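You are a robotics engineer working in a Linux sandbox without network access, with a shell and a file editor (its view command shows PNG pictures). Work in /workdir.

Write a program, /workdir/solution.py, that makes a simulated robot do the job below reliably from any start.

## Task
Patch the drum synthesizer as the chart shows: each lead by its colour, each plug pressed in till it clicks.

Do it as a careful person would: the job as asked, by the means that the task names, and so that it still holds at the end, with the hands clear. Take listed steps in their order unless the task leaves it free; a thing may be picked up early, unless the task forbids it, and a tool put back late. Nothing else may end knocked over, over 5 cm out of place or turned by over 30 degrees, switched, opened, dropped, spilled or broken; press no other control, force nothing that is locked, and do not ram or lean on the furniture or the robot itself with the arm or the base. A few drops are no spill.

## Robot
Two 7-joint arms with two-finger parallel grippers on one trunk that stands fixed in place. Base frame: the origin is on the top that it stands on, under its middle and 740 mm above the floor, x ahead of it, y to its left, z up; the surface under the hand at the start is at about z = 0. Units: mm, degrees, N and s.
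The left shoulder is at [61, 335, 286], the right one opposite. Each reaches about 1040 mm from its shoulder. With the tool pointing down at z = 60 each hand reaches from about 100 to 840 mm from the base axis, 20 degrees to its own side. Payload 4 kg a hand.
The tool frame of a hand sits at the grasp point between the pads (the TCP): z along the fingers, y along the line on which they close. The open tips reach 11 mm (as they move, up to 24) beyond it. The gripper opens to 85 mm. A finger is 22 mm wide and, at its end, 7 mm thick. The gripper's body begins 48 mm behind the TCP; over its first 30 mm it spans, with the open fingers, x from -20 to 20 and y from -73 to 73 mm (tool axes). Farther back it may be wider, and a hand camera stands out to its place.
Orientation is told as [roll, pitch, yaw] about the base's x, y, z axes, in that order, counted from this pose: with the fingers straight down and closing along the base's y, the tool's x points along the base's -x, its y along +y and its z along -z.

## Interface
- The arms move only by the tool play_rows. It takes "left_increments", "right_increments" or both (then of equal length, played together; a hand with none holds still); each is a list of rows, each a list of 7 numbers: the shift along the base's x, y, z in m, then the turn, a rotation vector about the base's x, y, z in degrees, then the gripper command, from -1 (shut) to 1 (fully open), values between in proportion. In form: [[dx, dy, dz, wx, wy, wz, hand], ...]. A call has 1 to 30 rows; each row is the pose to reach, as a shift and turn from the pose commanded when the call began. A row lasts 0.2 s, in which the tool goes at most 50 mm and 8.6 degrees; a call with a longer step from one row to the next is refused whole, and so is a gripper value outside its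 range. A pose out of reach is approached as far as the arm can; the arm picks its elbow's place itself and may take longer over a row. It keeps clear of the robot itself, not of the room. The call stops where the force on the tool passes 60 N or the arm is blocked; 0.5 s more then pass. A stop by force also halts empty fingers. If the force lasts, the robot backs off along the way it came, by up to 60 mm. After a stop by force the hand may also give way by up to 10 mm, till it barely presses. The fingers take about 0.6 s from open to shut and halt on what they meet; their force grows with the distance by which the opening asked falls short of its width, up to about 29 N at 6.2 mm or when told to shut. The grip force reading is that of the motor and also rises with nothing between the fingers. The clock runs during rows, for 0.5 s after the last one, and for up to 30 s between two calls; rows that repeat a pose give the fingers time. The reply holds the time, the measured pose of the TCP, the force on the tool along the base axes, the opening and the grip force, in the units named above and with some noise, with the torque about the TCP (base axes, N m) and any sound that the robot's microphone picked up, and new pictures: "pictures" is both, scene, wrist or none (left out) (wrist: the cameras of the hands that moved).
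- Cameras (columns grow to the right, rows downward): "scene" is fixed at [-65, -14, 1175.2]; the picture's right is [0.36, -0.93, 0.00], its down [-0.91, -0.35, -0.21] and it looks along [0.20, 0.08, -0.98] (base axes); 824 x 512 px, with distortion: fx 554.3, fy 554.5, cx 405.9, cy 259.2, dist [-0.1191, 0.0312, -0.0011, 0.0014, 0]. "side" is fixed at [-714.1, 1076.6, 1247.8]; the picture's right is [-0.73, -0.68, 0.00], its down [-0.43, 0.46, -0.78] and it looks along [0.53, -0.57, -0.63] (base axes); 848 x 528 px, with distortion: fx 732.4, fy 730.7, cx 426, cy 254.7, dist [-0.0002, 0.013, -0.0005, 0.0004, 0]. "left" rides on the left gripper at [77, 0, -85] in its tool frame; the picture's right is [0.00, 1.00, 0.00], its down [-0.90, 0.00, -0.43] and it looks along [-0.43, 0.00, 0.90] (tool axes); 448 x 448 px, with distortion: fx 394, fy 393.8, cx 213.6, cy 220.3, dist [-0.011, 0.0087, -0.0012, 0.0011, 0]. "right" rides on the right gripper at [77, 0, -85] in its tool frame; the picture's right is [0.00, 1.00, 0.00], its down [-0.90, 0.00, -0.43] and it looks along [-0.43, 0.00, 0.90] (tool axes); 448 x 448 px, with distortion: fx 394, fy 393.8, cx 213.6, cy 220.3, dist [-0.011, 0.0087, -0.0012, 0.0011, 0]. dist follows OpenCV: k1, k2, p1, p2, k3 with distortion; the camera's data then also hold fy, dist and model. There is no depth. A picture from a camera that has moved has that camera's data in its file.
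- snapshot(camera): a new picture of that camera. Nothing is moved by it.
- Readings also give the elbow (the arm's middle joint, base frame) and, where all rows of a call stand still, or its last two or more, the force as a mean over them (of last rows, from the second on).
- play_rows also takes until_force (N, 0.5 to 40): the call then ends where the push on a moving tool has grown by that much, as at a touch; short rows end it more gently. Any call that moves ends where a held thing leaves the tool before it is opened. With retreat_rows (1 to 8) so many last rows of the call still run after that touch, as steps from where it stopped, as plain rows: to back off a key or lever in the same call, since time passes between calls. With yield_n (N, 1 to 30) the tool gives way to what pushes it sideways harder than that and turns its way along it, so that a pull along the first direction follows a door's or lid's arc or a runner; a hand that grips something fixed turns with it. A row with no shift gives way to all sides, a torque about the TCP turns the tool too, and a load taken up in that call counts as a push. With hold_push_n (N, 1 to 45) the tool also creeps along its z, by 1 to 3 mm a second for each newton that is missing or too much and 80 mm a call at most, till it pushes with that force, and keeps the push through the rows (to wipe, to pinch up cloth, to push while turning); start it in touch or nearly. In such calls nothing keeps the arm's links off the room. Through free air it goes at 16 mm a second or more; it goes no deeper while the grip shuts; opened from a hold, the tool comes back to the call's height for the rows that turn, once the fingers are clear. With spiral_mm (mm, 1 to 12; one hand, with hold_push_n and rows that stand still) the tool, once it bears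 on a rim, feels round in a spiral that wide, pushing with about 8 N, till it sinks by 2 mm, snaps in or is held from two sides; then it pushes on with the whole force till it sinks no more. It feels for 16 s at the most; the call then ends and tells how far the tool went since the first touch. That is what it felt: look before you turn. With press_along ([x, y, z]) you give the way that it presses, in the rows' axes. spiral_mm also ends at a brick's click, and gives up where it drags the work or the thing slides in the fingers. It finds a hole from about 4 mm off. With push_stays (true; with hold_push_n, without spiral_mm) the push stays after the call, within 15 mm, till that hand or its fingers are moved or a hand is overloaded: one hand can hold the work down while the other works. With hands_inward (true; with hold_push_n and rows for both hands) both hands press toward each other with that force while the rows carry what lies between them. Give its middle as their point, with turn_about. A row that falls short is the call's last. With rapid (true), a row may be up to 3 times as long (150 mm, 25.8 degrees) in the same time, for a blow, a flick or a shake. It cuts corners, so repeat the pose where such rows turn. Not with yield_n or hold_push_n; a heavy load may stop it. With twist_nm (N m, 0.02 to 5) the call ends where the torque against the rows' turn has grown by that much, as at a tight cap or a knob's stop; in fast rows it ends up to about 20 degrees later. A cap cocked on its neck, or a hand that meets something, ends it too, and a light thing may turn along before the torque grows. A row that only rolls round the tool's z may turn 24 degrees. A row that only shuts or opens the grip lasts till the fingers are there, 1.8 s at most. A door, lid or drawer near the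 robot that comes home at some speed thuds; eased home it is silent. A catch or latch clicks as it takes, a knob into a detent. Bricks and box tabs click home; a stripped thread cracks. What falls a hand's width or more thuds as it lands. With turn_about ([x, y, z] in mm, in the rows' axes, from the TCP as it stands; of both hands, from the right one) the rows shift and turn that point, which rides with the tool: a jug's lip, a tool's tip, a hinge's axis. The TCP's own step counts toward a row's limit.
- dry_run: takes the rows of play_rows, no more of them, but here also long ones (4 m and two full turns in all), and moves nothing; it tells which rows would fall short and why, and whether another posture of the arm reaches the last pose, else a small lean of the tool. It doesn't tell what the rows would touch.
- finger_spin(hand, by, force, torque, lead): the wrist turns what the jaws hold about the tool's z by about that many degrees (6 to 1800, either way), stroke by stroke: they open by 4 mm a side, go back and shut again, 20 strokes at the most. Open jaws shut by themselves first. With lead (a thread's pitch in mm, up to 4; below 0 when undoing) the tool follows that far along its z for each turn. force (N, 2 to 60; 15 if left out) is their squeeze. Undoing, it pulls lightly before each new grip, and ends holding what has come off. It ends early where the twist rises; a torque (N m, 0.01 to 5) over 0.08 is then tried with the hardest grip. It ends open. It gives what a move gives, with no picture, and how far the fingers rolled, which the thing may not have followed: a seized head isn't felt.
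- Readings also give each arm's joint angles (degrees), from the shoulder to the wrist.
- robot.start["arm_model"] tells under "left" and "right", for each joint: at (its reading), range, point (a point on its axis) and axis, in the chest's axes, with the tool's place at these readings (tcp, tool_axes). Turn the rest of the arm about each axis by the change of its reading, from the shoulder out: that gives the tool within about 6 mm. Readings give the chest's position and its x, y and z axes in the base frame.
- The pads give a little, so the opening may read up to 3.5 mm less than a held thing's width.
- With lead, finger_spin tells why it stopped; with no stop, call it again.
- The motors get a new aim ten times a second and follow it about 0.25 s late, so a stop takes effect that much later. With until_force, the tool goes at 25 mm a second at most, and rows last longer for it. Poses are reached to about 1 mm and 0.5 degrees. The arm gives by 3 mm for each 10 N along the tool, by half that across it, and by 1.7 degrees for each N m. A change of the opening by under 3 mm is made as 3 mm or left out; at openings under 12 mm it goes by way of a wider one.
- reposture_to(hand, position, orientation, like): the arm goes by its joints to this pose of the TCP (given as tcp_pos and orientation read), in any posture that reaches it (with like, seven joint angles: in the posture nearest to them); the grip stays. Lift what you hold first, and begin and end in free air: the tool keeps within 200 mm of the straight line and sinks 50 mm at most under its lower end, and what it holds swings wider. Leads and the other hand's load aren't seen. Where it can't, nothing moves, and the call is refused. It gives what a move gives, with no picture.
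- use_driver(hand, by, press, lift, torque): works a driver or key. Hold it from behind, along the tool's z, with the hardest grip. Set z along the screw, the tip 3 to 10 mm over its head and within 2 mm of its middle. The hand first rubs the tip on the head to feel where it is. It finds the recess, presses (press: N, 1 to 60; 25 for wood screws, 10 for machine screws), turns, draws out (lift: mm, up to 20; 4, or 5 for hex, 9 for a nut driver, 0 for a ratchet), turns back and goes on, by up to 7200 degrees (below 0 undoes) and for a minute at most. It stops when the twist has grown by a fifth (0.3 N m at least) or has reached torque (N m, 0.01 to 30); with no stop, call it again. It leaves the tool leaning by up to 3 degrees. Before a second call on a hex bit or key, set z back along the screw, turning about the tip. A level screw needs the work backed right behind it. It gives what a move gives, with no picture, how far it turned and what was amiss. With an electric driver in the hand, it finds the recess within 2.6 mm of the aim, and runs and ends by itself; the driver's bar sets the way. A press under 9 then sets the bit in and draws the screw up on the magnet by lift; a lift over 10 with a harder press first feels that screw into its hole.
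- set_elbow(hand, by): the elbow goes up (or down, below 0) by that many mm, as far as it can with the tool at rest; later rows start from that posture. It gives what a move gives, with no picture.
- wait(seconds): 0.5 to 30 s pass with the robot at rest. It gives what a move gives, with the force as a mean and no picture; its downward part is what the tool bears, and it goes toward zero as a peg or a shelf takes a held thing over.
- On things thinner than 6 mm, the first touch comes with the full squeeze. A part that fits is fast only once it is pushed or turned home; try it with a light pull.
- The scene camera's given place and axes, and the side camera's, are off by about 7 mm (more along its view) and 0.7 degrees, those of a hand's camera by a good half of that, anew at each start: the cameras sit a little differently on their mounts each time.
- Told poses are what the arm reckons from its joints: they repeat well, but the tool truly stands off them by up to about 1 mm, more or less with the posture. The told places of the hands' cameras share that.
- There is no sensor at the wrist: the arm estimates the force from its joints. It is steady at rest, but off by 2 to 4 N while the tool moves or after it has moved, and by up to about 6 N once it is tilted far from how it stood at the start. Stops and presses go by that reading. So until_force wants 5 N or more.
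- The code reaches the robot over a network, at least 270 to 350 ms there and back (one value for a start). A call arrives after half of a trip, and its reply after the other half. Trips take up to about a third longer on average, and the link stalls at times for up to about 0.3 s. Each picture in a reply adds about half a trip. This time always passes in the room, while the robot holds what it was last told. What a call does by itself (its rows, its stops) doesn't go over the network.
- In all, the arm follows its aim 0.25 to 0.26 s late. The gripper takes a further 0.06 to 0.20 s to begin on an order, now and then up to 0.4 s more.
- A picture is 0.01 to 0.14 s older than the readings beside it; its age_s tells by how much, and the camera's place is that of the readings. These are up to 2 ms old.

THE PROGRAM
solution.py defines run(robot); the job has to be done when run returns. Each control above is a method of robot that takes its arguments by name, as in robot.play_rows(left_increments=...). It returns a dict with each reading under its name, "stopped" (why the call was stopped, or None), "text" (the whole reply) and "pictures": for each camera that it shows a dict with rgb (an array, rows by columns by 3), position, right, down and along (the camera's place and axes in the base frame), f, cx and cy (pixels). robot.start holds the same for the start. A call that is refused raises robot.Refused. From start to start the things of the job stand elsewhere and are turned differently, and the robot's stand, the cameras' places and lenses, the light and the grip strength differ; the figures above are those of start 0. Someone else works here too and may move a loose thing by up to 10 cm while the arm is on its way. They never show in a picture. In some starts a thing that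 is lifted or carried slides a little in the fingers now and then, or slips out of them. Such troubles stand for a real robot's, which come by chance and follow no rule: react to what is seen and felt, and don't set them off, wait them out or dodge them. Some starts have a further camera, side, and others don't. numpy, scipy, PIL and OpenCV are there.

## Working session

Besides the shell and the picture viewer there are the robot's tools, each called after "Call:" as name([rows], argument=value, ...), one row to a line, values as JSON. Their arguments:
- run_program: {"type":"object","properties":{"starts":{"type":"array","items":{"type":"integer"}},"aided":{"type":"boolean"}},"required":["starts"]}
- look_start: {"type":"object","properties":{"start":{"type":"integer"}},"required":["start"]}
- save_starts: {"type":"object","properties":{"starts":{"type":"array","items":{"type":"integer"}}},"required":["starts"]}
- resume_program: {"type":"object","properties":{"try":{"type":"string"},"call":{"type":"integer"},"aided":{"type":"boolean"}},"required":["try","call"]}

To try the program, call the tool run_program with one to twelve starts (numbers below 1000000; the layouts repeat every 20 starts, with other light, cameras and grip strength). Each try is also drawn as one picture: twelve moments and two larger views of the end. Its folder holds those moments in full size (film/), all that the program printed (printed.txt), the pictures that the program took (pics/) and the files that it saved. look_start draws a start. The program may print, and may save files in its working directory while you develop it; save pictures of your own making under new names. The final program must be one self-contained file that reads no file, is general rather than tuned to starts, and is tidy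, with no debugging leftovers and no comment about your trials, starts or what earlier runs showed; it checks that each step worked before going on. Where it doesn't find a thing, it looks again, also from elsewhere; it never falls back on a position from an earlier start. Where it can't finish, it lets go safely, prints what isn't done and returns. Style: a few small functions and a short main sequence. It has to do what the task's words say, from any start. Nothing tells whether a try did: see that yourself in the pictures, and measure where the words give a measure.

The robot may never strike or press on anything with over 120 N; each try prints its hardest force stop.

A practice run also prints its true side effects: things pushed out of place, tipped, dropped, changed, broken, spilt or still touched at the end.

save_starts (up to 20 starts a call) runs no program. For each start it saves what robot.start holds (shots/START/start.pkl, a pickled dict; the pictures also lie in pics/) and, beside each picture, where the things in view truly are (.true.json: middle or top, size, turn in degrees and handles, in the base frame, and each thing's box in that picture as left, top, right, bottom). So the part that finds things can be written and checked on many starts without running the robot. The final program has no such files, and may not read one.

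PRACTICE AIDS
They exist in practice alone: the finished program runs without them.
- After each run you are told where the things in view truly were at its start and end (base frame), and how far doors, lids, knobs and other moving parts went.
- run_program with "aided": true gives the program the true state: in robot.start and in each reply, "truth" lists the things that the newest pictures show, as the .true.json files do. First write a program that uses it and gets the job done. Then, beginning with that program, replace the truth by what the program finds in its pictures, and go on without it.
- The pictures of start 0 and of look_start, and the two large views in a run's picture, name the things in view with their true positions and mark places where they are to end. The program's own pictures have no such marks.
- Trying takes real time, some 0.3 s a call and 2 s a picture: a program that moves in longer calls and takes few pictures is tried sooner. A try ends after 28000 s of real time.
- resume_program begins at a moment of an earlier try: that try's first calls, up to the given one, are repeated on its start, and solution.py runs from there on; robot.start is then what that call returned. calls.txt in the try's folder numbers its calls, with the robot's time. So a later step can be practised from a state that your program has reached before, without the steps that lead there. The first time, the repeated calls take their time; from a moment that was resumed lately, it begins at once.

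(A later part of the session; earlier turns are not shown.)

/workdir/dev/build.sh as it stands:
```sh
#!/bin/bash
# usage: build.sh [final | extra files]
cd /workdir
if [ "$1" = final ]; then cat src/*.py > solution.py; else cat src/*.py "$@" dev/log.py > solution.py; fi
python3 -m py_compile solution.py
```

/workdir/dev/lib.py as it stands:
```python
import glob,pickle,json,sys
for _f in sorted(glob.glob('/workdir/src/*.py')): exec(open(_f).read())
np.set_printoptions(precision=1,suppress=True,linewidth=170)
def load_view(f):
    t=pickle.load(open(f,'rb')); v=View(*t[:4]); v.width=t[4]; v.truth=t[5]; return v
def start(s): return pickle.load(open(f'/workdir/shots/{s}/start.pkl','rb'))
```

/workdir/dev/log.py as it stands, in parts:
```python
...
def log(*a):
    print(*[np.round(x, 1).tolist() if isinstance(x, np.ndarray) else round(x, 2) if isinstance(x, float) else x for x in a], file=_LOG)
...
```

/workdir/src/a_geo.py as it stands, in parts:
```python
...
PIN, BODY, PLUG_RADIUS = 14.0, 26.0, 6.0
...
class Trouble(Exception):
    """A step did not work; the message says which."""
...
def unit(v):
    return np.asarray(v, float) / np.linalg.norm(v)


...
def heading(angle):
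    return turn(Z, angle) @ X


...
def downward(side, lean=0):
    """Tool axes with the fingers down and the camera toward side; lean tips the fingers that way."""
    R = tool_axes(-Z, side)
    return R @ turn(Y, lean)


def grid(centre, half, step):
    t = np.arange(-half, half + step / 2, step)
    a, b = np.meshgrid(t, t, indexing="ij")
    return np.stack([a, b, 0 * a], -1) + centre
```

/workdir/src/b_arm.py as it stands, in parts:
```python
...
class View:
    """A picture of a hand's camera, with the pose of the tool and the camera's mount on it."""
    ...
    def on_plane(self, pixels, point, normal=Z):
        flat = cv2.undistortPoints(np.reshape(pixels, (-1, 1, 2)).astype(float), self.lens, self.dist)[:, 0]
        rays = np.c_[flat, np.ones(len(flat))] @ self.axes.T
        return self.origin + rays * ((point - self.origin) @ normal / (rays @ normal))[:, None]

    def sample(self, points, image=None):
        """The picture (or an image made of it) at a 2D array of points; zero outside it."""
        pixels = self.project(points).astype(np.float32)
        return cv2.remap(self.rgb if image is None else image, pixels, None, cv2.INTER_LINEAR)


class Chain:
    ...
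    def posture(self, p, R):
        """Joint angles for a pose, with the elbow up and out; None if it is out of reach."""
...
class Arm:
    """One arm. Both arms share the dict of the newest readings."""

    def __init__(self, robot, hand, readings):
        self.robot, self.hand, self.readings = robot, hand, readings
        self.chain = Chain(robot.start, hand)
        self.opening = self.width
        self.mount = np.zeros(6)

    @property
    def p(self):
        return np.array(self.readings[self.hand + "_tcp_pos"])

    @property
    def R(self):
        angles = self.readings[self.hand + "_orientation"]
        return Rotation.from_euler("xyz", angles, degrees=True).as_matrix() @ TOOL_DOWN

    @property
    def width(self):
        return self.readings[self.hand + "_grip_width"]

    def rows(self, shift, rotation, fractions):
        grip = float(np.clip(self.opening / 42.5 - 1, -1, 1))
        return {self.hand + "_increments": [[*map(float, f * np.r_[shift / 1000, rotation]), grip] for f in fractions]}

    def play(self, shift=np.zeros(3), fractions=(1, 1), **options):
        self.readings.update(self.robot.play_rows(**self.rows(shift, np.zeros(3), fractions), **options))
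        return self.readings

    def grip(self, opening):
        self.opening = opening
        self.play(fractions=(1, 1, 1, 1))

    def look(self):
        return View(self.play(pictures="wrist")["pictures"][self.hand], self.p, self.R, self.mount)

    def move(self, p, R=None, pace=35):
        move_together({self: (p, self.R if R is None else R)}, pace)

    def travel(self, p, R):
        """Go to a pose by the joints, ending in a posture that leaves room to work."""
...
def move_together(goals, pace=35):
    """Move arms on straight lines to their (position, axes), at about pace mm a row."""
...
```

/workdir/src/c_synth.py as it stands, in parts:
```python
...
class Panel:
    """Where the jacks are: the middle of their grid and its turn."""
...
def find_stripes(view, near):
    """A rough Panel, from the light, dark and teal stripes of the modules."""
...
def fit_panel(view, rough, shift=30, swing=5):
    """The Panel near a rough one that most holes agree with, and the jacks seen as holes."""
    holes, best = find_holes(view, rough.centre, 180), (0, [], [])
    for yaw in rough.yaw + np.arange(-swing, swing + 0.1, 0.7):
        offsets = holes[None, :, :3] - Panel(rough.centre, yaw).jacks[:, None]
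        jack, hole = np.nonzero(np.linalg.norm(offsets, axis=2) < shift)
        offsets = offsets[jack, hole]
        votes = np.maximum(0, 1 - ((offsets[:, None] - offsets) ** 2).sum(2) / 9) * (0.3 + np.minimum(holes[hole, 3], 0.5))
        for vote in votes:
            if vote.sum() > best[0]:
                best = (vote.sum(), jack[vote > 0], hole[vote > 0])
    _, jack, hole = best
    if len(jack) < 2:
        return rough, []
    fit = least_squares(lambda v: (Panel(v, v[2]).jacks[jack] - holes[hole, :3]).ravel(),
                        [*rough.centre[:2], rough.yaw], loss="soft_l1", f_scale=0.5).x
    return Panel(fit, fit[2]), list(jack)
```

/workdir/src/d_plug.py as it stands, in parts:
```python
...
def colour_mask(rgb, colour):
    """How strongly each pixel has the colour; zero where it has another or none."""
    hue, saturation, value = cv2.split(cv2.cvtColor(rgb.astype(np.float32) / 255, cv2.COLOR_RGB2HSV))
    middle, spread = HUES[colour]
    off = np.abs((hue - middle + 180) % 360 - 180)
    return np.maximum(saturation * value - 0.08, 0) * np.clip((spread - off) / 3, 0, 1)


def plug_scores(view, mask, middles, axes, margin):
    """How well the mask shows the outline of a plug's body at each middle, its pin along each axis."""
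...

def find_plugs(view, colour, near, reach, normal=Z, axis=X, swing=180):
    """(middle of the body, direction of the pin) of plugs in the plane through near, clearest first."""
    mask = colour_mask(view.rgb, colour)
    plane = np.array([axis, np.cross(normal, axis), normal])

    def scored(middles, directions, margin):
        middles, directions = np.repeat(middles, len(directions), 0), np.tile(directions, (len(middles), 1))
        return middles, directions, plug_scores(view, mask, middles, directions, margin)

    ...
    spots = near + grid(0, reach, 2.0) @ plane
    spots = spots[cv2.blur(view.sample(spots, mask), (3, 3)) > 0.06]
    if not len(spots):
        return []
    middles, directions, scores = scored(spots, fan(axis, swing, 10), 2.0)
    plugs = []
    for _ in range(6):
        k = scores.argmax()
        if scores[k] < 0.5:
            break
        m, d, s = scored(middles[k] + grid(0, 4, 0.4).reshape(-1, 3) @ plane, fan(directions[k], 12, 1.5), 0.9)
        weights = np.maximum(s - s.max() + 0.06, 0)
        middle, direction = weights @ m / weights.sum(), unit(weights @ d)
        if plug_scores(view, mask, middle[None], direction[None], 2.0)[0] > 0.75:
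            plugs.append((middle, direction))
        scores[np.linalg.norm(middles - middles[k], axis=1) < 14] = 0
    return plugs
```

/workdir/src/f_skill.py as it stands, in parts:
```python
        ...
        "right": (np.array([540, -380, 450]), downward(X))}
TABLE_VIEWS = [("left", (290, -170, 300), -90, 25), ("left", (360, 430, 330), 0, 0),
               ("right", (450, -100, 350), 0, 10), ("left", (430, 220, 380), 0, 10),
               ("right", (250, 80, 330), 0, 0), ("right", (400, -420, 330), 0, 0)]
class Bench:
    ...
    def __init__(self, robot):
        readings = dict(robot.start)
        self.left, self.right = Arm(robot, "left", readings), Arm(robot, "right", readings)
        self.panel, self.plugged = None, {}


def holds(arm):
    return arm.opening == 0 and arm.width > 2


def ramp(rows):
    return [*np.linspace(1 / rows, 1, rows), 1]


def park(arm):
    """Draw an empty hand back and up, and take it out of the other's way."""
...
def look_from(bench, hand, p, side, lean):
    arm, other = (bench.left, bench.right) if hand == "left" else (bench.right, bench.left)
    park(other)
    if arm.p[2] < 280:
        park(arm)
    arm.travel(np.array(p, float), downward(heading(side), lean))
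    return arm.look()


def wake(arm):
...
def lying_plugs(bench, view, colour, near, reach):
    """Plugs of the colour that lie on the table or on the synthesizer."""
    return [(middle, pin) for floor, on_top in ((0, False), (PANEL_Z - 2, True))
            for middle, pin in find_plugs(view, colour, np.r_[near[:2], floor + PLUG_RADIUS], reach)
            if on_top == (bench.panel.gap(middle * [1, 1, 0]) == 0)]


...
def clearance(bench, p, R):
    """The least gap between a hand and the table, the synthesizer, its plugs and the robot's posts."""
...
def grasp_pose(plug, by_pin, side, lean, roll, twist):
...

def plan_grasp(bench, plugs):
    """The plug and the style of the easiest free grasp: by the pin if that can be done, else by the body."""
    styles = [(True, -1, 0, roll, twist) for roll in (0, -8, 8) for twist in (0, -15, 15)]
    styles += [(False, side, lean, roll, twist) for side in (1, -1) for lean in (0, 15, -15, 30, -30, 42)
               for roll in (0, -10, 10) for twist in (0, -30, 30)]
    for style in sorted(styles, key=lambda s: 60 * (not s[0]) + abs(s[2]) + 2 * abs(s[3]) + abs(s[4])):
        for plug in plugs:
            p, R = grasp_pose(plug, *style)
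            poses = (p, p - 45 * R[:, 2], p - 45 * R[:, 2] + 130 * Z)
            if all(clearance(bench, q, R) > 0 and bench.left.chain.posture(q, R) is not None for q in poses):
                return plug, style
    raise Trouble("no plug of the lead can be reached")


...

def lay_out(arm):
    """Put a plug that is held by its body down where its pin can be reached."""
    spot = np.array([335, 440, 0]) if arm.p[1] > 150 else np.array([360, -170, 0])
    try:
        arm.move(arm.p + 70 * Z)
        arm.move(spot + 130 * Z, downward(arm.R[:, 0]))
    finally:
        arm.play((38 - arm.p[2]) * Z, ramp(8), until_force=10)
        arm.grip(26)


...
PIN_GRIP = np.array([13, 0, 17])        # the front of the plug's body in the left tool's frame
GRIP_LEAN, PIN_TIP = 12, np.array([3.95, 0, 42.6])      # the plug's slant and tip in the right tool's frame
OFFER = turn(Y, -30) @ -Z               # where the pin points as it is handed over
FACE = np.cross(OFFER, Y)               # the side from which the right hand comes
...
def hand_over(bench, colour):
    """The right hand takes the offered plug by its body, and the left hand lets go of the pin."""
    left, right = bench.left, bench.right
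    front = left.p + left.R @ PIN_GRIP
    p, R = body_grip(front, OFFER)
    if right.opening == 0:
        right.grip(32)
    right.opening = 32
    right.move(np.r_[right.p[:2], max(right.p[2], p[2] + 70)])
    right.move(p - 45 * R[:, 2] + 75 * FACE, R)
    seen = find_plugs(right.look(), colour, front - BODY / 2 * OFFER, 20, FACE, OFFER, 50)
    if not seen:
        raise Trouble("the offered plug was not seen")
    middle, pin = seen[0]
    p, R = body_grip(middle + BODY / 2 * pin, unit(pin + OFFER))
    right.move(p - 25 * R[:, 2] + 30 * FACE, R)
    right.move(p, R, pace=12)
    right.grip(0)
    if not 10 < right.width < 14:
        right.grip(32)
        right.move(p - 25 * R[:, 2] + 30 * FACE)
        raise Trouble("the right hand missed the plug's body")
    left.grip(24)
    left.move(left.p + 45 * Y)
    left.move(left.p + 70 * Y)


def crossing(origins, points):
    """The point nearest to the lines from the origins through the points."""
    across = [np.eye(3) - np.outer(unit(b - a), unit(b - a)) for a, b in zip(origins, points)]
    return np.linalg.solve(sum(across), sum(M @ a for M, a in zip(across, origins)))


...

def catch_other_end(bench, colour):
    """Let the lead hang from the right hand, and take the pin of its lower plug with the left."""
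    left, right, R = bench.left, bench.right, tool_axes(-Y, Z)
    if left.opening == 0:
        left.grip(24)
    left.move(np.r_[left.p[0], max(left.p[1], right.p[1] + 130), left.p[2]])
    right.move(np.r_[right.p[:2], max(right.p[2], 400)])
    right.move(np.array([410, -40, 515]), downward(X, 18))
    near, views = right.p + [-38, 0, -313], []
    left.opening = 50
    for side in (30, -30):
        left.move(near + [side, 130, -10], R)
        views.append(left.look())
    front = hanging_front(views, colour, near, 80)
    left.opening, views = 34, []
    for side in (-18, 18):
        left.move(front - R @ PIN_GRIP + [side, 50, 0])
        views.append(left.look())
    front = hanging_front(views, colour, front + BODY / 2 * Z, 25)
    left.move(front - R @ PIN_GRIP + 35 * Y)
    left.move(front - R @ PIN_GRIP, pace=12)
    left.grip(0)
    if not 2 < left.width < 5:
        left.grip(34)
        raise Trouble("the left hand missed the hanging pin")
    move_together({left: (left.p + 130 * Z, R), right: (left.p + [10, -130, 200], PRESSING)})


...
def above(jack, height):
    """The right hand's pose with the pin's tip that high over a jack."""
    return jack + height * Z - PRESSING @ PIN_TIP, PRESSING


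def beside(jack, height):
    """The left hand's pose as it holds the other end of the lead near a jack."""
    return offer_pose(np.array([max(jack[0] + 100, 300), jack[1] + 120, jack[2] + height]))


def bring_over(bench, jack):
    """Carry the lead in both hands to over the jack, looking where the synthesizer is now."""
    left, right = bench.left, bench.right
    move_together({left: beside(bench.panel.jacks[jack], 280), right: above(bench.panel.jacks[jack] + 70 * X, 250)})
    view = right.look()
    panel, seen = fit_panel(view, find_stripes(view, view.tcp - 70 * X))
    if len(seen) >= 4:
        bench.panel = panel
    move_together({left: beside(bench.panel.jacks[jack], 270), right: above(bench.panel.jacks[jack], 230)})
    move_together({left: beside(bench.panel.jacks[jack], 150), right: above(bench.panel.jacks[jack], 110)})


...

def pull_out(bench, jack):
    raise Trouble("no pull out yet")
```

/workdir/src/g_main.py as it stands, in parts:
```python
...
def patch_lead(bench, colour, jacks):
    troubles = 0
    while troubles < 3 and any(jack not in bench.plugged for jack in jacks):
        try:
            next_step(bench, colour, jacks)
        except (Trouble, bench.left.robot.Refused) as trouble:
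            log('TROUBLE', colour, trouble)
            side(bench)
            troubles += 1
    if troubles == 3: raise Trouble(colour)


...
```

```bash
cd /workdir
grep -h -E "SEAT|TROUBLE|GRASP" runs/010_start[01]/log.txt | cut -c1-150; grep -n -B3 -A3 "SEAT yellow" runs/010_start1/log.txt | cut -c1-420 | head -24; sed -n 60,68p runs/010_start1/calls.txt | cut -c1-200
```

```text
GRASP [347.3, -221.1, 6.0] [-0.2, 1.0, 0.0] (True, -1, 0, 0, 0)
TROUBLE yellow the offered plug was not seen
TROUBLE yellow the hanging plug was not seen
SEAT yellow 5 6 [0.3, -0.2, 0.0] [0.7, -0.3, -13.3] snap
SEAT yellow 0 2 [0.2, 0.1, 0.0] [-0.5, -0.4, -13.2] snap
GRASP [163.8, -203.1, 6.0] [-0.0, 1.0, 0.0] (True, -1, 0, 0, 0)
SEAT red 8 5 [0.4, -0.7, 0.0] [0.3, 0.1, -14.6] snap
SEAT red 1 2 [-0.3, -1.3, 0.0] [0.4, 0.7, -16.4] snap
GRASP [280.2, 395.1, 6.0] [0.0, -1.0, 0.0] (True, -1, 0, -8, 0)
SEAT blue 9 4 [0.8, -0.3, 0.0] [0.4, -0.1, -13.8] snap
SEAT blue 2 2 [0.6, -0.3, 0.0] [-0.7, 0.0, -16.3] snap
TROUBLE green the lead was not found
TROUBLE green the lead was not found
TROUBLE green the lead was not found
GRASP [303.2, -209.4, 6.0] [0.0, 1.0, 0.0] (True, -1, 0, 0, 0)
SEAT yellow 5 7 [0.3, 0.5, 0.0] [-0.2, -0.1, -14.4] snap
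SEAT yellow 0 3 [1.0, 0.4, 0.0] [0.1, -0.2, -14.5] snap
GRASP [166.9, -208.9, 6.0] [0.0, 1.0, 0.0] (True, -1, 0, 0, 0)
TROUBLE red the offered plug was not seen
SEAT red 8 6 [-0.5, 0.6, 0.0] [0.2, 0.2, -15.0] snap
SEAT red 1 3 [0.3, 1.3, 0.0] [0.5, -0.4, -13.4] snap
GRASP [267.4, 347.4, 6.0] [0.0, -1.0, 0.0] (True, -1, 0, -8, 0)
SEAT blue 9 4 [0.0, 0.6, 0.0] [-0.3, 0.3, -14.5] snap
SEAT blue 2 2 [0.7, 0.8, 0.0] [0.5, -0.1, -11.0] snap
GRASP [503.5, 279.7, 6.0] [0.2, -1.0, 0.0] (True, -1, 0, 0, 0)
TROUBLE green the plug has moved
GRASP [187.0, 358.0, 6.0] [0.1, -1.0, 0.0] (False, 1, 30, 0, -30)
GRASP [340.8, 445.2, 6.0] [-0.4, -0.9, 0.0] (True, -1, 0, 0, 0)
SEAT green 6 4 [-0.3, 0.5, 0.0] [0.1, 0.2, -13.2] snap
SEAT green 3 2 [0.7, 1.0, 0.0] [0.2, -0.3, -14.4] snap
GRASP [260.0, -216.8, 6.0] [0.3, 1.0, 0.0] (True, -1, 0, 0, 0)
TROUBLE orange the grasp missed the plug
GRASP [260.1, -216.5, 6.0] [0.3, 1.0, 0.0] (True, -1, 0, 0, 0)
TROUBLE orange the grasp missed the plug
GRASP [259.7, -216.2, 6.0] [0.3, 1.0, 0.0] (True, -1, 0, 0, 0)
TROUBLE orange the grasp missed the plug
63-62 t137 next_step/plug_in/move r p[178.7, 58.5, 97.1] F[1, -1, 1] w12.0 q[37, 40, -42, 106, 19, 47, -86]
64-63 t138 plug_in/_logged_look/look r p[178.8, 58.5, 97.2] F[1, -1, 1] w12.0 q[37, 40, -42, 106, 19, 47, -86]
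65-64 t143 patch_lead/next_step/plug_in r p[179.6, 58.5, 78.0] F[1, -2, 2] w12.0 q[38, 42, -40, 107, 20, 45, -86] heard: snap stopped in row 10 (right hand): it sank and bears again, or is held from two sides; the commanded pose is now the measured one
66:SEAT yellow 5 7 [0.3, 0.5, 0.0] [-0.2, -0.1, -14.4] snap
67-65 t145 next_step/plug_in/grip r p[179.7, 58.5, 78.0] F[1, -2, 1] w25.6 q[38, 43, -40, 106, 20, 45, -86]
68-66 t147 patch_lead/next_step/plug_in r p[195.0, 58.7, 117.9] F[0, -1, 0] w25.6 q[35, 39, -42, 103, 17, 52, -82]
69-67 t148 plug_in/_logged_look/look r p[194.8, 58.5, 117.7] F[0, -1, 0] w25.6 q[35, 39, -42, 103, 17, 52, -82]
--
87-85 t184 next_step/plug_in/move r p[198.7, 174.6, 96.7] F[2, -2, -1] w12.0 q[45, 52, -43, 82, 24, 61, -89]
88-86 t185 plug_in/_logged_look/look r p[198.8, 174.7, 96.9] F[2, -2, -1] w12.0 q[45, 52, -43, 82, 24, 61, -89]
89-87 t191 patch_lead/next_step/plug_in r p[199.5, 175.3, 77.9] F[1, -1, 2] w12.0 q[46, 54, -42, 82, 24, 59, -88] heard: snap stopped in row 10 (right hand): it sank and bears again, or is held from two sides; the commanded pose is now the measured one
90:SEAT yellow 0 3 [1.0, 0.4, 0.0] [0.1, -0.2, -14.5] snap
91-88 t193 next_step/plug_in/grip r p[199.5, 175.4, 77.9] F[2, -1, 1] w25.6 q[46, 54, -42, 82, 24, 59, -88]
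92-89 t195 patch_lead/next_step/plug_in r p[214.5, 175.7, 118.1] F[1, -2, 0] w25.6 q[45, 51, -43, 78, 22, 65, -86]
93-90 t196 plug_in/_logged_look/look r p[214.6, 175.7, 118.1] F[1, -2, 0] w25.6 q[45, 51, -43, 78, 22, 65, -86]
60 132.9 s play_rows
61 135.2 s play_rows
62 136.8 s play_rows
63 138.1 s play_rows
64 142.7 s play_rows
65 144.6 s play_rows
66 146.6 s play_rows
67 147.9 s play_rows
68 150.1 s play_rows
```

View /workdir/runs/010_start1/film.png

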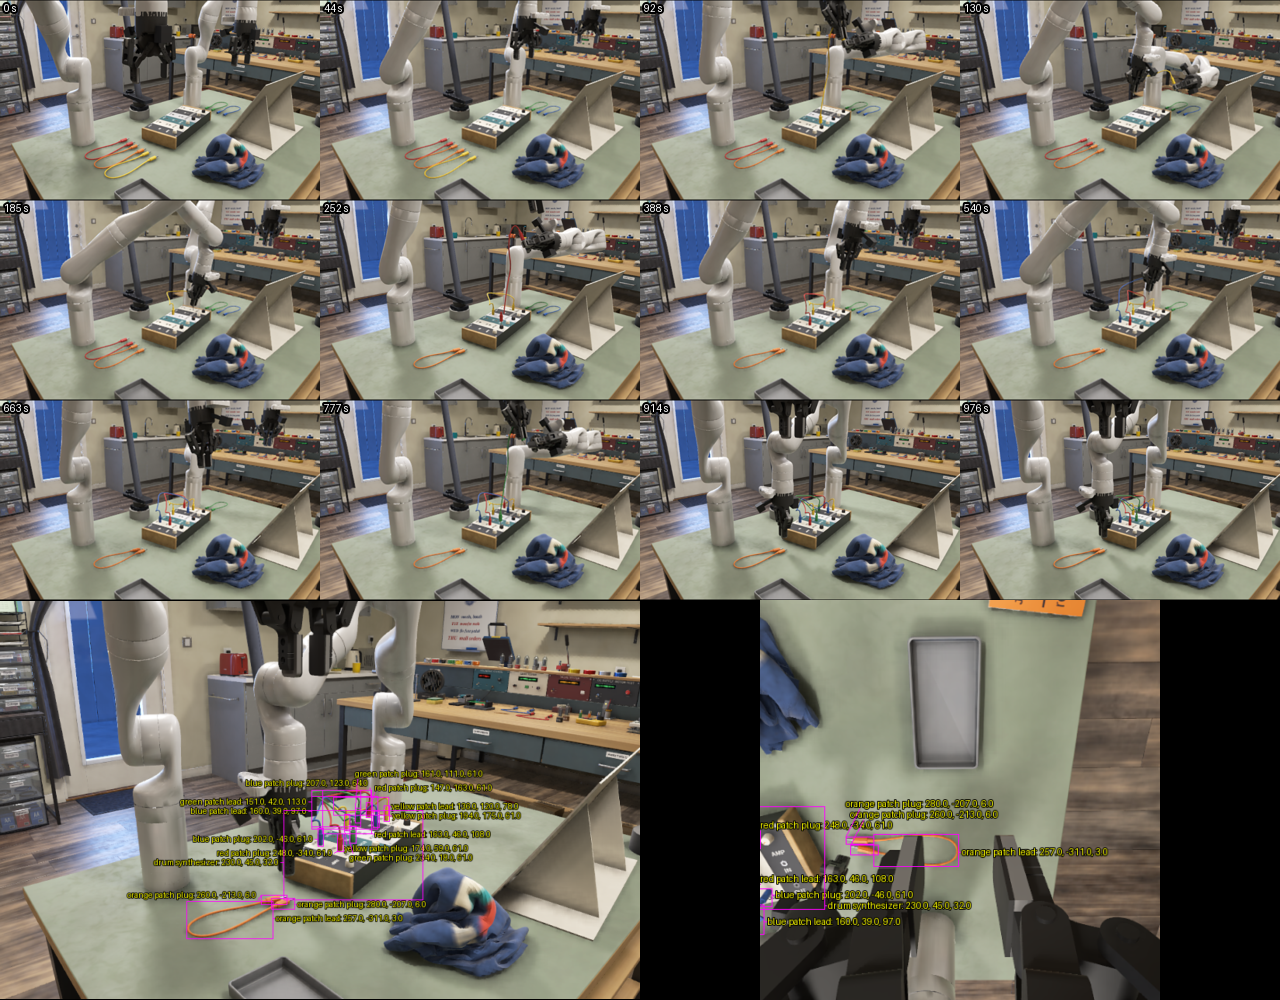

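```bash
cd /workdir && cat > solution.py <<'EOF'
import numpy as np
def run(robot):
    print([k for k in robot.start if k in ('arm_model','pictures')])
    def go(dz,**kw):
        r=robot.play_rows(right_increments=[[0,0,dz/2000,0,0,0,-1]]+[[0,0,dz/1000,0,0,0,-1]]*3,pictures='wrist',**kw)
        t={x['name'][:6]:(x['centre'][2],x.get('tilt')) for x in r['truth'] if 'synth' in x['name'] or ('yellow patch plug' in x['name'] and x['centre'][1]>150)}
        print(dz,r['right_tcp_pos'][2],r['right_contact_force'],r.get('heard'),r['stopped'],t)
    for dz in (-2,-2,-2,3,3,2,2,2,2,2,2,3,3,5,10): go(dz)
EOF
```

```text
(no output)
```

Call:
resume_program(try="010_start1", call=87, aided=true)

```text
start 1: the program ran to its end; ended at 219 s after 15 calls; force stops 0; side effects: dc yellow b is still touched; picture: runs/011_start1/film.png
truly, at the start (base frame, mm): yellow patch lead middle [323.0, -310.0, 3.0]; yellow patch plug middle [303.0, -207.0, 6.0], turned 9.0 degrees; yellow patch plug middle [343.0, -207.0, 6.0], turned 2.0 degrees; red patch lead middle [187.0, -309.0, 3.0]; red patch plug middle [167.0, -206.0, 6.0], turned 8.0 degrees; red patch plug middle [207.0, -206.0, 6.0], turned 2.0 degrees; blue patch lead middle [243.0, 447.0, 3.0]; blue patch plug middle [267.0, 345.0, 6.0], turned -171.0 degrees; blue patch plug middle [227.0, 343.0, 6.0], turned -176.0 degrees; green patch lead middle [157.0, 453.0, 3.0]; green patch plug middle [185.0, 353.0, 6.0], turned -168.0 degrees; green patch plug middle [146.0, 349.0, 6.0], turned -173.0 degrees; orange patch lead middle [255.0, -310.0, 3.0]; orange patch plug middle [235.0, -207.0, 6.0], turned 8.0 degrees; orange patch plug middle [275.0, -207.0, 6.0], turned 2.0 degrees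; patch chart middle [510.0, 294.0, 133.0], turned -89.0 degrees
truly, at the end (base frame, mm): yellow patch lead middle [134.0, 116.0, 132.0]; yellow patch plug middle [175.0, 56.0, 78.0], turned -90.0 degrees; yellow patch plug middle [195.0, 173.0, 89.0], turned 6.0 degrees; red patch lead middle [187.0, -309.0, 3.0]; red patch plug middle [167.0, -206.0, 6.0], turned 8.0 degrees; red patch plug middle [207.0, -206.0, 6.0], turned 2.0 degrees; blue patch lead middle [243.0, 447.0, 3.0]; blue patch plug middle [267.0, 345.0, 6.0], turned -171.0 degrees; blue patch plug middle [227.0, 343.0, 6.0], turned -176.0 degrees; green patch lead middle [157.0, 453.0, 3.0]; green patch plug middle [185.0, 353.0, 6.0], turned -168.0 degrees; green patch plug middle [146.0, 349.0, 6.0], turned -173.0 degrees; orange patch lead middle [255.0, -310.0, 3.0]; orange patch plug middle [235.0, -207.0, 6.0], turned 166.0 degrees; orange patch plug middle [275.0, -207.0, 6.0], turned 7.0 degrees; drum synthesizer middle [230.0, 45.0, 46.0], turned -76.0 degrees
['pictures', 'arm_model']
-2 77.9 [1.2, -2.1, 5.3] None None {'yellow': (61.0, 0), 'drum s': (32.0, 0)}
-2 77.9 [1.0, -3.5, 9.1] None None {'yellow': (61.0, 0), 'drum s': (32.0, 0)}
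-2 77.9 [1.0, -4.9, 12.8] None None {'yellow': (61.0, 0), 'drum s': (32.0, 0)}
3 77.9 [1.2, -3.0, 7.1] None None {'yellow': (61.0, 0), 'drum s': (32.0, 0)}
3 77.9 [1.4, -1.1, 1.3] None None {'yellow': (61.0, 0), 'drum s': (32.0, 0)}
2 77.9 [2.3, 1.0, -4.1] None None {'yellow': (61.0, 0), 'drum s': (32.0, 0)}
2 79.6 [2.4, -1.0, -7.4] None None {'yellow': (63.0, 0), 'drum s': (32.0, 0)}
2 81.3 [2.3, -1.9, -7.7] None None {'yellow': (64.0, 0), 'drum s': (33.0, 1)}
2 82.9 [0.3, -4.0, -8.5] None None {'yellow': (66.0, 1), 'drum s': (34.0, 1)}
2 85.0 [0.8, -4.8, -10.1] None None {'yellow': (68.0, 1), 'drum s': (35.0, 1)}
2 86.3 [1.4, -6.2, -10.5] None None {'yellow': (69.0, 1), 'drum s': (36.0, 2)}
3 89.1 [1.3, -5.3, -10.5] None None {'yellow': (72.0, 0), 'drum s': (37.0, 2)}
3 92.0 [3.8, -6.6, -11.1] None None {'yellow': (75.0, 0), 'drum s': (39.0, 3)}
5 95.4 [2.7, -9.6, -12.0] None None {'yellow': (78.0, 1), 'drum s': (41.0, 3)}
10 106.0 [3.0, -8.0, -11.7] None None {'yellow': (89.0, 3), 'drum s': (46.0, 5)}
```

```bash
cd /workdir
python3 - <<'EOF'
import re
def sub(f,a,b,n=1):
    s=open(f).read(); assert a in s,(f,a); open(f,'w').write(s.replace(a,b,n))
def between(f,a,b,new):
    s=open(f).read(); i=s.index(a); j=s.index(b,i); open(f,'w').write(s[:i]+new+s[j:])
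B='src/b_arm.py'
sub(B,'''    def rows(self, shift''','''    @property
    def holds(self):
        return self.opening == 0 and self.width > 2

    def rows(self, shift''')
sub(B,'''        self.readings.update(self.robot.play_rows(**self.rows(shift, np.zeros(3), fractions), **options))
        return self.readings
''','''        self.readings.update(self.robot.play_rows(**self.rows(shift, np.zeros(3), fractions), **options))
        return self.readings.pop("heard", None)
''')
sub(B,'''        return View(self.play(pictures="wrist")["pictures"][self.hand], self.p, self.R, self.mount)
''','''        self.play(pictures="wrist")
        return View(self.readings["pictures"][self.hand], self.p, self.R, self.mount)
''')
D='src/d_plug.py'
sub(D,'normal=Z, axis=X, swing=180):','normal=Z, axis=X, swing=180, least=0.7):')
sub(D,'if scores[k] < 0.5:','if scores[k] < 0.65 * least:')
sub(D,'2.0)[0] > 0.75:','2.0)[0] > least:')
s=open(D).read().rstrip('\n')
open(D,'w').write(s+'''


def find_hanging_plug(view, colour, near, reach):
    """The middle of a plug that hangs before the camera; its size in the picture tells how far off it is."""
    for depth in (0, -30, 30, 60):
        for middle, pin in find_plugs(view, colour, near + depth * Y, reach, Y, -Z, 20):
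            spots = grid(0, 1.5, 0.25).reshape(-1, 3) @ [Z, X, Y] + middle
            spots = np.vstack([spots + farther * unit(middle - view.origin) for farther in range(-42, 43, 3)])
            scores = plug_scores(view, colour_mask(view.rgb, colour), spots, np.tile(pin, (len(spots), 1)), 0.3)
            return np.average(spots, 0, np.maximum(scores - scores.max() + 0.1, 0))
    raise Trouble("the hanging plug was not seen")


''')
F='src/f_skill.py'
sub(F,'''def holds(arm):
    return arm.opening == 0 and arm.width > 2


''','')
sub(F,'("left", (360, 430, 330), 0, 0)','("left", (340, 430, 330), 0, 0)')
sub(F,'''    arm.travel(np.array(p, float), downward(heading(side), lean))
    return arm.look()''','''    arm.travel(np.array(p, float), downward(heading(side), lean))
    if arm.opening < 85:
        arm.grip(85)
    return arm.look()''')
between(F,'def plan_grasp','def lay_out','''def grasp_opening(by_pin, side, lean, roll, twist):
    return (14 if by_pin else 22) + abs(twist) / 4


def crowding(view, plug, style):
    """The share of the fingers' landing place that other plugs and cords take up."""
    (middle, pin), (p, R) = plug, grasp_pose(plug, *style)
    half = grasp_opening(*style) / 2 + 8
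    spots = p + (grid(0, 1, 0.1) * [11, half, 0] + 19 * Z) @ R.T
    along = np.clip((spots - middle) @ pin, -BODY, BODY / 2 - 4)
    apart = np.linalg.norm(spots - middle - along[..., None] * pin, axis=2) > 10
    return (apart & (np.ptp(view.sample(spots), axis=2) > 55)).mean()


def plan_grasp(bench, view, plugs):
    """The plug and the style of the easiest free grasp: by the pin if that can be done, else by the body."""
    styles = [(True, -1, 0, roll, twist) for roll in (0, -8, 8) for twist in (0, -15, 15)]
    styles += [(False, side, lean, roll, twist) for side in (1, -1) for lean in (0, 15, -15, 30, -30, 42)
               for roll in (0, -10, 10) for twist in (0, -30, 30)]

    def cost(grasp):
        plug, (by_pin, _, lean, roll, twist) = grasp
        missed = sum(np.linalg.norm(plug[0] - place) < 8 and by_pin == how for place, how in bench.missed)
        return 60 * (not by_pin) + abs(lean) + 2 * abs(roll) + abs(twist) + 600 * crowding(view, *grasp) + 70 * missed

    for plug, style in sorted(((plug, style) for plug in plugs for style in styles), key=cost):
        p, R = grasp_pose(plug, *style)
        poses = (p, p - 45 * R[:, 2], p - 45 * R[:, 2] + 130 * Z)
        if all(clearance(bench, q, R) > 0 and bench.left.chain.posture(q, R) is not None for q in poses):
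            return plug, style
    return None


def find_lead(bench, colour):
    """A grasp for a plug that shows at the same place in two pictures, as only one that lies there does."""
    for hand, *pose in TABLE_VIEWS:
        arm, view = getattr(bench, hand), look_from(bench, hand, *pose)
        middle = view.on_plane([224, 190], 0 * Z)[0]
        plugs = lying_plugs(bench, view, colour, middle, 330)
        if plugs:
            arm.move(arm.p + 50 * np.sign((plugs[0][0] - arm.p) @ arm.R[:, 1]) * arm.R[:, 1])
            again = lying_plugs(bench, arm.look(), colour, middle, 330)
            plugs = [plug for plug in plugs if any(np.linalg.norm(plug[0] - other[0]) < 3.5 for other in again)]
            grasp = plan_grasp(bench, view, plugs)
            if grasp:
                return grasp
    raise Trouble("no plug of the lead was found within reach")


def pick_up(bench, colour):
    """Take a plug of the lead in the left hand."""
    arm, (plug, style) = bench.left, find_lead(bench, colour)
    log('GRASP', plug[0], plug[1], style)
    park(bench.right)
    p, R = grasp_pose(plug, *style)
    arm.opening = grasp_opening(*style)
    arm.travel(p - 45 * R[:, 2] + 130 * Z, R)
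    arm.move(p - 45 * R[:, 2])
    seen = [again for again in lying_plugs(bench, arm.look(), colour, plug[0], 12) if again[1] @ plug[1] > 0.9]
    if seen:
        p, R = grasp_pose(min(seen, key=lambda again: np.linalg.norm(again[0] - plug[0])), *style)
        arm.move(p - 15 * R[:, 2], R, pace=15)
        arm.play(p - arm.p, ramp(5), until_force=10)
        if arm.p[2] < p[2] + 3:
            arm.grip(0)
        arm.play(-45 * R[:, 2], ramp(4))
    if not arm.holds:
        bench.missed.append((plug[0], style[0]))
        raise Trouble("the grasp missed the plug" if seen else "the plug has moved")


''')
sub(F,'self.panel, self.plugged = None, {}','self.panel, self.plugged, self.missed = None, {}, []')
sub(F,'20, FACE, OFFER, 50)','20, FACE, OFFER, 50, least=0.5)')
between(F,'def crossing','def catch_other_end','')
between(F,'    near, views = right.p','    left.move(front - R @ PIN_GRIP + 35 * Y)','''    front = right.p + [-38, -30, -313]
    for left.opening, side, back, reach in ((50, 30, 135, 80), (34, 18, 50, 25)):
        seen = []
        for offset in (side, -side):
            left.move(front - R @ PIN_GRIP + [offset, back, 0], R)
            seen.append(find_hanging_plug(left.look(), colour, front + BODY / 2 * Z, reach))
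        front = np.mean(seen, 0) - BODY / 2 * Z + 2 * Y - 0.0 * Z
    log('HANG', front, seen[0] - seen[1])
''')
between(F,'def bring_over','def pull_out','''def follow_panel(bench):
    """Look from above whether the synthesizer is still where it was."""
    view = bench.right.look()
    rough = find_stripes(view, view.tcp - 70 * X)
    panel, seen = fit_panel(view, rough)
    log('PANEL', len(seen), rough.centre - bench.panel.centre, rough.yaw - bench.panel.yaw, panel.centre - bench.panel.centre, panel.yaw - bench.panel.yaw)
    if len(seen) >= 4:
        bench.panel = panel


def bring_over(bench, jack):
    """Carry the lead in both hands to over the jack."""
    left, right = bench.left, bench.right
    move_together({left: beside(bench.panel.jacks[jack], 280), right: above(bench.panel.jacks[jack] + 70 * X, 250)})
    follow_panel(bench)
    move_together({left: beside(bench.panel.jacks[jack], 270), right: above(bench.panel.jacks[jack], 230)})
    move_together({left: beside(bench.panel.jacks[jack], 150), right: above(bench.panel.jacks[jack], 110)})


def press_home(right, hole):
    """Feel the pin into the hole and press; whether it clicked."""
    heard = right.play(fractions=[1] * 10, hold_push_n=30, press_along=[0, 0, -1], spiral_mm=3)
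    log('SPIRAL', right.p + right.R @ PIN_TIP - hole, heard)
    if (right.p + right.R @ PIN_TIP - hole)[2] < -5:
        heard = right.play(-26 * Z, ramp(14), until_force=22 if heard else 38) or heard
    return heard == "snap"


def plug_in(bench, colour, jack):
    right = bench.right
    right.move(*above(bench.panel.jacks[jack], 90))
    right.move(*above(bench.panel.jacks[jack], 45))
    panel, seen = fit_panel(right.look(), bench.panel, 5, 1.4)
    if len(seen) < 2 and jack not in seen:
        raise Trouble("the jacks are not where they were")
    hole = panel.jacks[jack]
    right.move(*above(hole, 12), pace=10)
    right.move(*above(hole, 4), pace=4)
    right.look()
    if not right.holds:
        raise Trouble("the plug has slipped out")
    clicked = press_home(right, hole)
    log('SEAT', colour, jack, len(seen), panel.jacks[jack] - bench.panel.jacks[jack], right.p + right.R @ PIN_TIP - hole, clicked)
    if not clicked:
        right.play(40 * Z, ramp(5))
        raise Trouble("the plug did not click")
    bench.plugged[jack] = colour
    right.grip(26)
    right.play(40 * Z + 15 * X, ramp(5))
    right.look()
    right.play(100 * Z + 30 * X, ramp(5))


''')
C='src/c_synth.py'
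sub(C,'''    if len(jack) < 2:
        return rough, []
    fit = least_squares(lambda v: (Panel(v, v[2]).jacks[jack] - holes[hole, :3]).ravel(),
''','''    if not len(jack):
        return rough, []
    fit = least_squares(lambda v: np.append(Panel(v, v[2]).jacks[jack] - holes[hole, :3], 0.3 * (v[2] - rough.yaw)),
''')
G='src/g_main.py'
s=open(G).read(); s=re.sub(r'holds\((\w+)\)',r'\1.holds',s); s=s.replace('troubles < 3','troubles < 5').replace('    if troubles == 3: raise Trouble(colour)','    if troubles == 5: raise Trouble(colour)'); open(G,'w').write(s)
EOF
cat > dev/t10.py <<'EOF'
exec(open('/workdir/dev/lib.py').read())
for run in ('010_start0','010_start1'):
  L=[l.split() for l in open(f'/workdir/runs/{run}/log.txt') if 'catch_other_end' in l and 'look' in l]
  E=[]
  for l in L:
    v=load_view(f'/workdir/runs/{run}/v%03d.pkl'%int(l[0]))
    t=[t for t in v.truth if 'plug' in t['name'] and 120<t['centre'][2]<300][0]
    col=t['name'].split()[0]; c=np.array(t['centre'])
    E.append(find_hanging_plug(v,col,c+[5,np.random.uniform(-25,25),5],60)-c)
  E=np.reshape(E,(-1,2,2,3)).mean(2); print(E.reshape(-1,6))
EOF
time python3 dev/t10.py
```

```text
[[-0.7  2.3  2.5  0.4  0.5  1.7]
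 [ 0.4  1.4  2.5  0.2  1.5  2.8]
 [ 0.4 -0.1  1.2  0.4  0.7  1.2]
 [ 0.5 -4.8  0.1 -0.2 -2.4  0.4]]
[[ 0.1 -0.6  2.9 -0.  -1.6  1.6]
 [ 0.7 -3.6  1.5 -0.1 -6.  -0.4]
 [ 0.  -3.9  1.6 -0.2 -1.9  1.4]
 [ 0.4 -6.8  1.7  0.1 -1.5  2. ]]
real	0m2.193s
user	0m1.881s
sys	0m0.444s
```

```bash
cd /workdir && sed -i 's/ - BODY \/ 2 \* Z + 2 \* Y - 0.0 \* Z/ - BODY \/ 2 * Z/' src/f_skill.py && dev/build.sh
```

```text
(no output)
```

Call:
run_program(starts=[2,3,4], aided=true)

```text
start 2: the program ran to its end; ended at 205 s after 109 calls; force stops 0; side effects: dc yellow b is still touched; picture: runs/012_start2/film.png
truly, at the start (base frame, mm): yellow patch lead middle [333.0, -207.0, 3.0]; yellow patch plug middle [309.0, -104.0, 6.0], turned 3.0 degrees; yellow patch plug middle [349.0, -104.0, 6.0], turned 2.0 degrees; red patch lead middle [171.0, -209.0, 3.0]; red patch plug middle [162.0, -105.0, 6.0], turned 2.0 degrees; red patch plug middle [202.0, -109.0, 6.0], turned -4.0 degrees; blue patch lead middle [226.0, 561.0, 3.0]; blue patch plug middle [261.0, 462.0, 6.0], turned -164.0 degrees; blue patch plug middle [221.0, 456.0, 6.0], turned -169.0 degrees; green patch lead middle [155.0, 542.0, 3.0]; green patch plug middle [184.0, 442.0, 6.0], turned -167.0 degrees; green patch plug middle [145.0, 438.0, 6.0], turned -172.0 degrees; orange patch lead middle [268.0, -199.0, 3.0]; orange patch plug middle [237.0, -100.0, 6.0], turned 27.0 degrees; orange patch plug middle [276.0, -93.0, 6.0], turned 12.0 degrees; patch chart middle [506.0, 399.0, 133.0], turned -95.0 degrees
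truly, at the end (base frame, mm): yellow patch lead middle [204.0, 268.0, 152.0]; yellow patch plug middle [187.0, 196.0, 61.0], turned -90.0 degrees; yellow patch plug middle [295.0, 311.0, 208.0], turned 22.0 degrees; red patch lead middle [171.0, -209.0, 3.0]; red patch plug middle [162.0, -105.0, 6.0], turned 2.0 degrees; red patch plug middle [202.0, -109.0, 6.0], turned -4.0 degrees; blue patch lead middle [226.0, 561.0, 3.0]; blue patch plug middle [261.0, 462.0, 6.0], turned -164.0 degrees; blue patch plug middle [221.0, 456.0, 6.0], turned -169.0 degrees; green patch lead middle [155.0, 542.0, 3.0]; green patch plug middle [184.0, 442.0, 6.0], turned -167.0 degrees; green patch plug middle [145.0, 438.0, 6.0], turned -172.0 degrees; orange patch lead middle [268.0, -199.0, 3.0]; orange patch plug middle [237.0, -100.0, 6.0], turned -179.0 degrees; orange patch plug middle [276.0, -93.0, 6.0], turned 12.0 degrees; patch chart middle [506.0, 399.0, 133.0], turned -95.0 degrees
EXC       ~~~~^^^^^^^^^^^^^^^
  File "solution.py", line 810, in run
    patch_lead(bench, colour, jacks)
    ~~~~~~~~~~^^^^^^^^^^^^^^^^^^^^^^
  File "solution.py", line 793, in patch_lead
    if troubles == 5: raise Trouble(colour)
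                      ^^^^^^^^^^^^^^^^^^^^^
<run_path>.Trouble: yellow

start 3: the program ran to its end; ended at 1056 s after 492 calls; force stops 0; side effects: none; picture: runs/012_start3/film.png
truly, at the start (base frame, mm): yellow patch lead middle [318.0, -313.0, 3.0]; yellow patch plug middle [304.0, -209.0, 6.0], turned 3.0 degrees; yellow patch plug middle [344.0, -212.0, 6.0], turned -2.0 degrees; red patch lead middle [214.0, -304.0, 5.0]; red patch plug middle [160.0, -214.0, 6.0], turned 41.0 degrees; red patch plug middle [197.0, -200.0, 6.0], turned 23.0 degrees; blue patch lead middle [270.0, 478.0, 3.0]; blue patch plug middle [284.0, 374.0, 6.0], turned -176.0 degrees; blue patch plug middle [244.0, 377.0, 6.0], turned 179.0 degrees; green patch lead middle [184.0, 465.0, 3.0]; green patch plug middle [183.0, 361.0, 6.0], turned 176.0 degrees; green patch plug middle [144.0, 369.0, 6.0], turned 171.0 degrees; orange patch lead middle [255.0, -310.0, 4.0]; orange patch plug middle [235.0, -207.0, 6.0], turned 19.0 degrees; orange patch plug middle [275.0, -207.0, 6.0], turned 2.0 degrees; patch chart middle [506.0, 274.0, 133.0], turned -89.0 degrees
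truly, at the end (base frame, mm): yellow patch lead middle [163.0, 131.0, 77.0]; yellow patch plug middle [184.0, 63.0, 61.0], turned -88.0 degrees; yellow patch plug middle [231.0, 172.0, 61.0], turned 5.0 degrees; red patch lead middle [173.0, 47.0, 89.0]; red patch plug middle [233.0, -44.0, 61.0], turned -91.0 degrees; red patch plug middle [183.0, 171.0, 62.0], turned 11.0 degrees; blue patch lead middle [168.0, 45.0, 91.0]; blue patch plug middle [186.0, -45.0, 61.0], turned -99.0 degrees; blue patch plug middle [232.0, 118.0, 61.0], turned 17.0 degrees; green patch lead middle [164.0, 47.0, 108.0]; green patch plug middle [233.0, 10.0, 61.0], turned -86.0 degrees; green patch plug middle [184.0, 117.0, 62.0], turned 7.0 degrees; orange patch lead middle [203.0, -42.0, 90.0]; orange patch plug middle [185.0, 9.0, 62.0], turned -3.0 degrees; orange patch plug middle [234.0, -98.0, 61.0], turned -97.0 degrees; patch chart middle [506.0, 274.0, 133.0], turned -89.0 degrees

start 4: the program ran to its end; ended at 885 s after 435 calls; force stops 0; side effects: dc green b is still touched; picture: runs/012_start4/film.png
truly, at the start (base frame, mm): yellow patch lead middle [335.0, -379.0, 3.0]; yellow patch plug middle [305.0, -279.0, 6.0], turned 14.0 degrees; yellow patch plug middle [344.0, -275.0, 6.0], turned 8.0 degrees; red patch lead middle [188.0, -357.0, 3.0]; red patch plug middle [164.0, -255.0, 6.0], turned 12.0 degrees; red patch plug middle [204.0, -253.0, 6.0], turned 5.0 degrees; blue patch lead middle [255.0, 423.0, 3.0]; blue patch plug middle [264.0, 319.0, 6.0], turned -179.0 degrees; blue patch plug middle [224.0, 323.0, 6.0], turned 176.0 degrees; green patch lead middle [166.0, 365.0, 3.0]; orange patch lead middle [256.0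, -360.0, 3.0]; orange patch plug middle [235.0, -257.0, 6.0], turned 7.0 degrees; orange patch plug middle [275.0, -257.0, 6.0], turned 2.0 degrees; grey brush tray middle [515.0, -415.0, 11.0], turned -90.0 degrees; blue band t-shirt middle [555.0, -119.0, 35.0], its own corners (two of the hem, then the upper outer ends) [[560.0, -39.0, 2.0], [578.0, -114.0, 1.0], [457.0, -136.0, 1.0], [628.0, -59.0, 3.0]], the middle of its top edge [502.0, -211.0, 2.0], 17% lying open; patch chart middle [503.0, 221.0, 133.0], turned -91.0 degrees
truly, at the end (base frame, mm): yellow patch lead middle [174.0, 101.0, 79.0]; yellow patch plug middle [204.0, 33.0, 61.0], turned -87.0 degrees; yellow patch plug middle [236.0, 147.0, 61.0], turned 2.0 degrees; red patch lead middle [221.0, 15.0, 85.0]; red patch plug middle [189.0, 140.0, 63.0], turned 22.0 degrees; red patch plug middle [267.0, -67.0, 61.0], turned -86.0 degrees; blue patch lead middle [189.0, 6.0, 92.0]; blue patch plug middle [220.0, -74.0, 61.0], turned -86.0 degrees; blue patch plug middle [244.0, 93.0, 61.0], turned 24.0 degrees; green patch lead middle [183.0, 22.0, 113.0]; green patch plug middle [259.0, -14.0, 61.0], turned -87.0 degrees; green patch plug middle [198.0, 87.0, 120.0], turned 23.0 degrees; orange patch lead middle [258.0, -360.0, 3.0]; orange patch plug middle [242.0, -257.0, 6.0], turned 166.0 degrees; orange patch plug middle [276.0, -257.0, 6.0], turned 12.0 degrees; drum synthesizer middle [258.0, 13.0, 32.0], turned -82.0 degrees
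EXC        ~~~~^^^^^^^^^^^^^^^
  File "solution.py", line 810, in run
    patch_lead(bench, colour, jacks)
    ~~~~~~~~~~^^^^^^^^^^^^^^^^^^^^^^
  File "solution.py", line 793, in patch_lead
    if troubles == 5: raise Trouble(colour)
                      ^^^^^^^^^^^^^^^^^^^^^
<run_path>.Trouble: green
```

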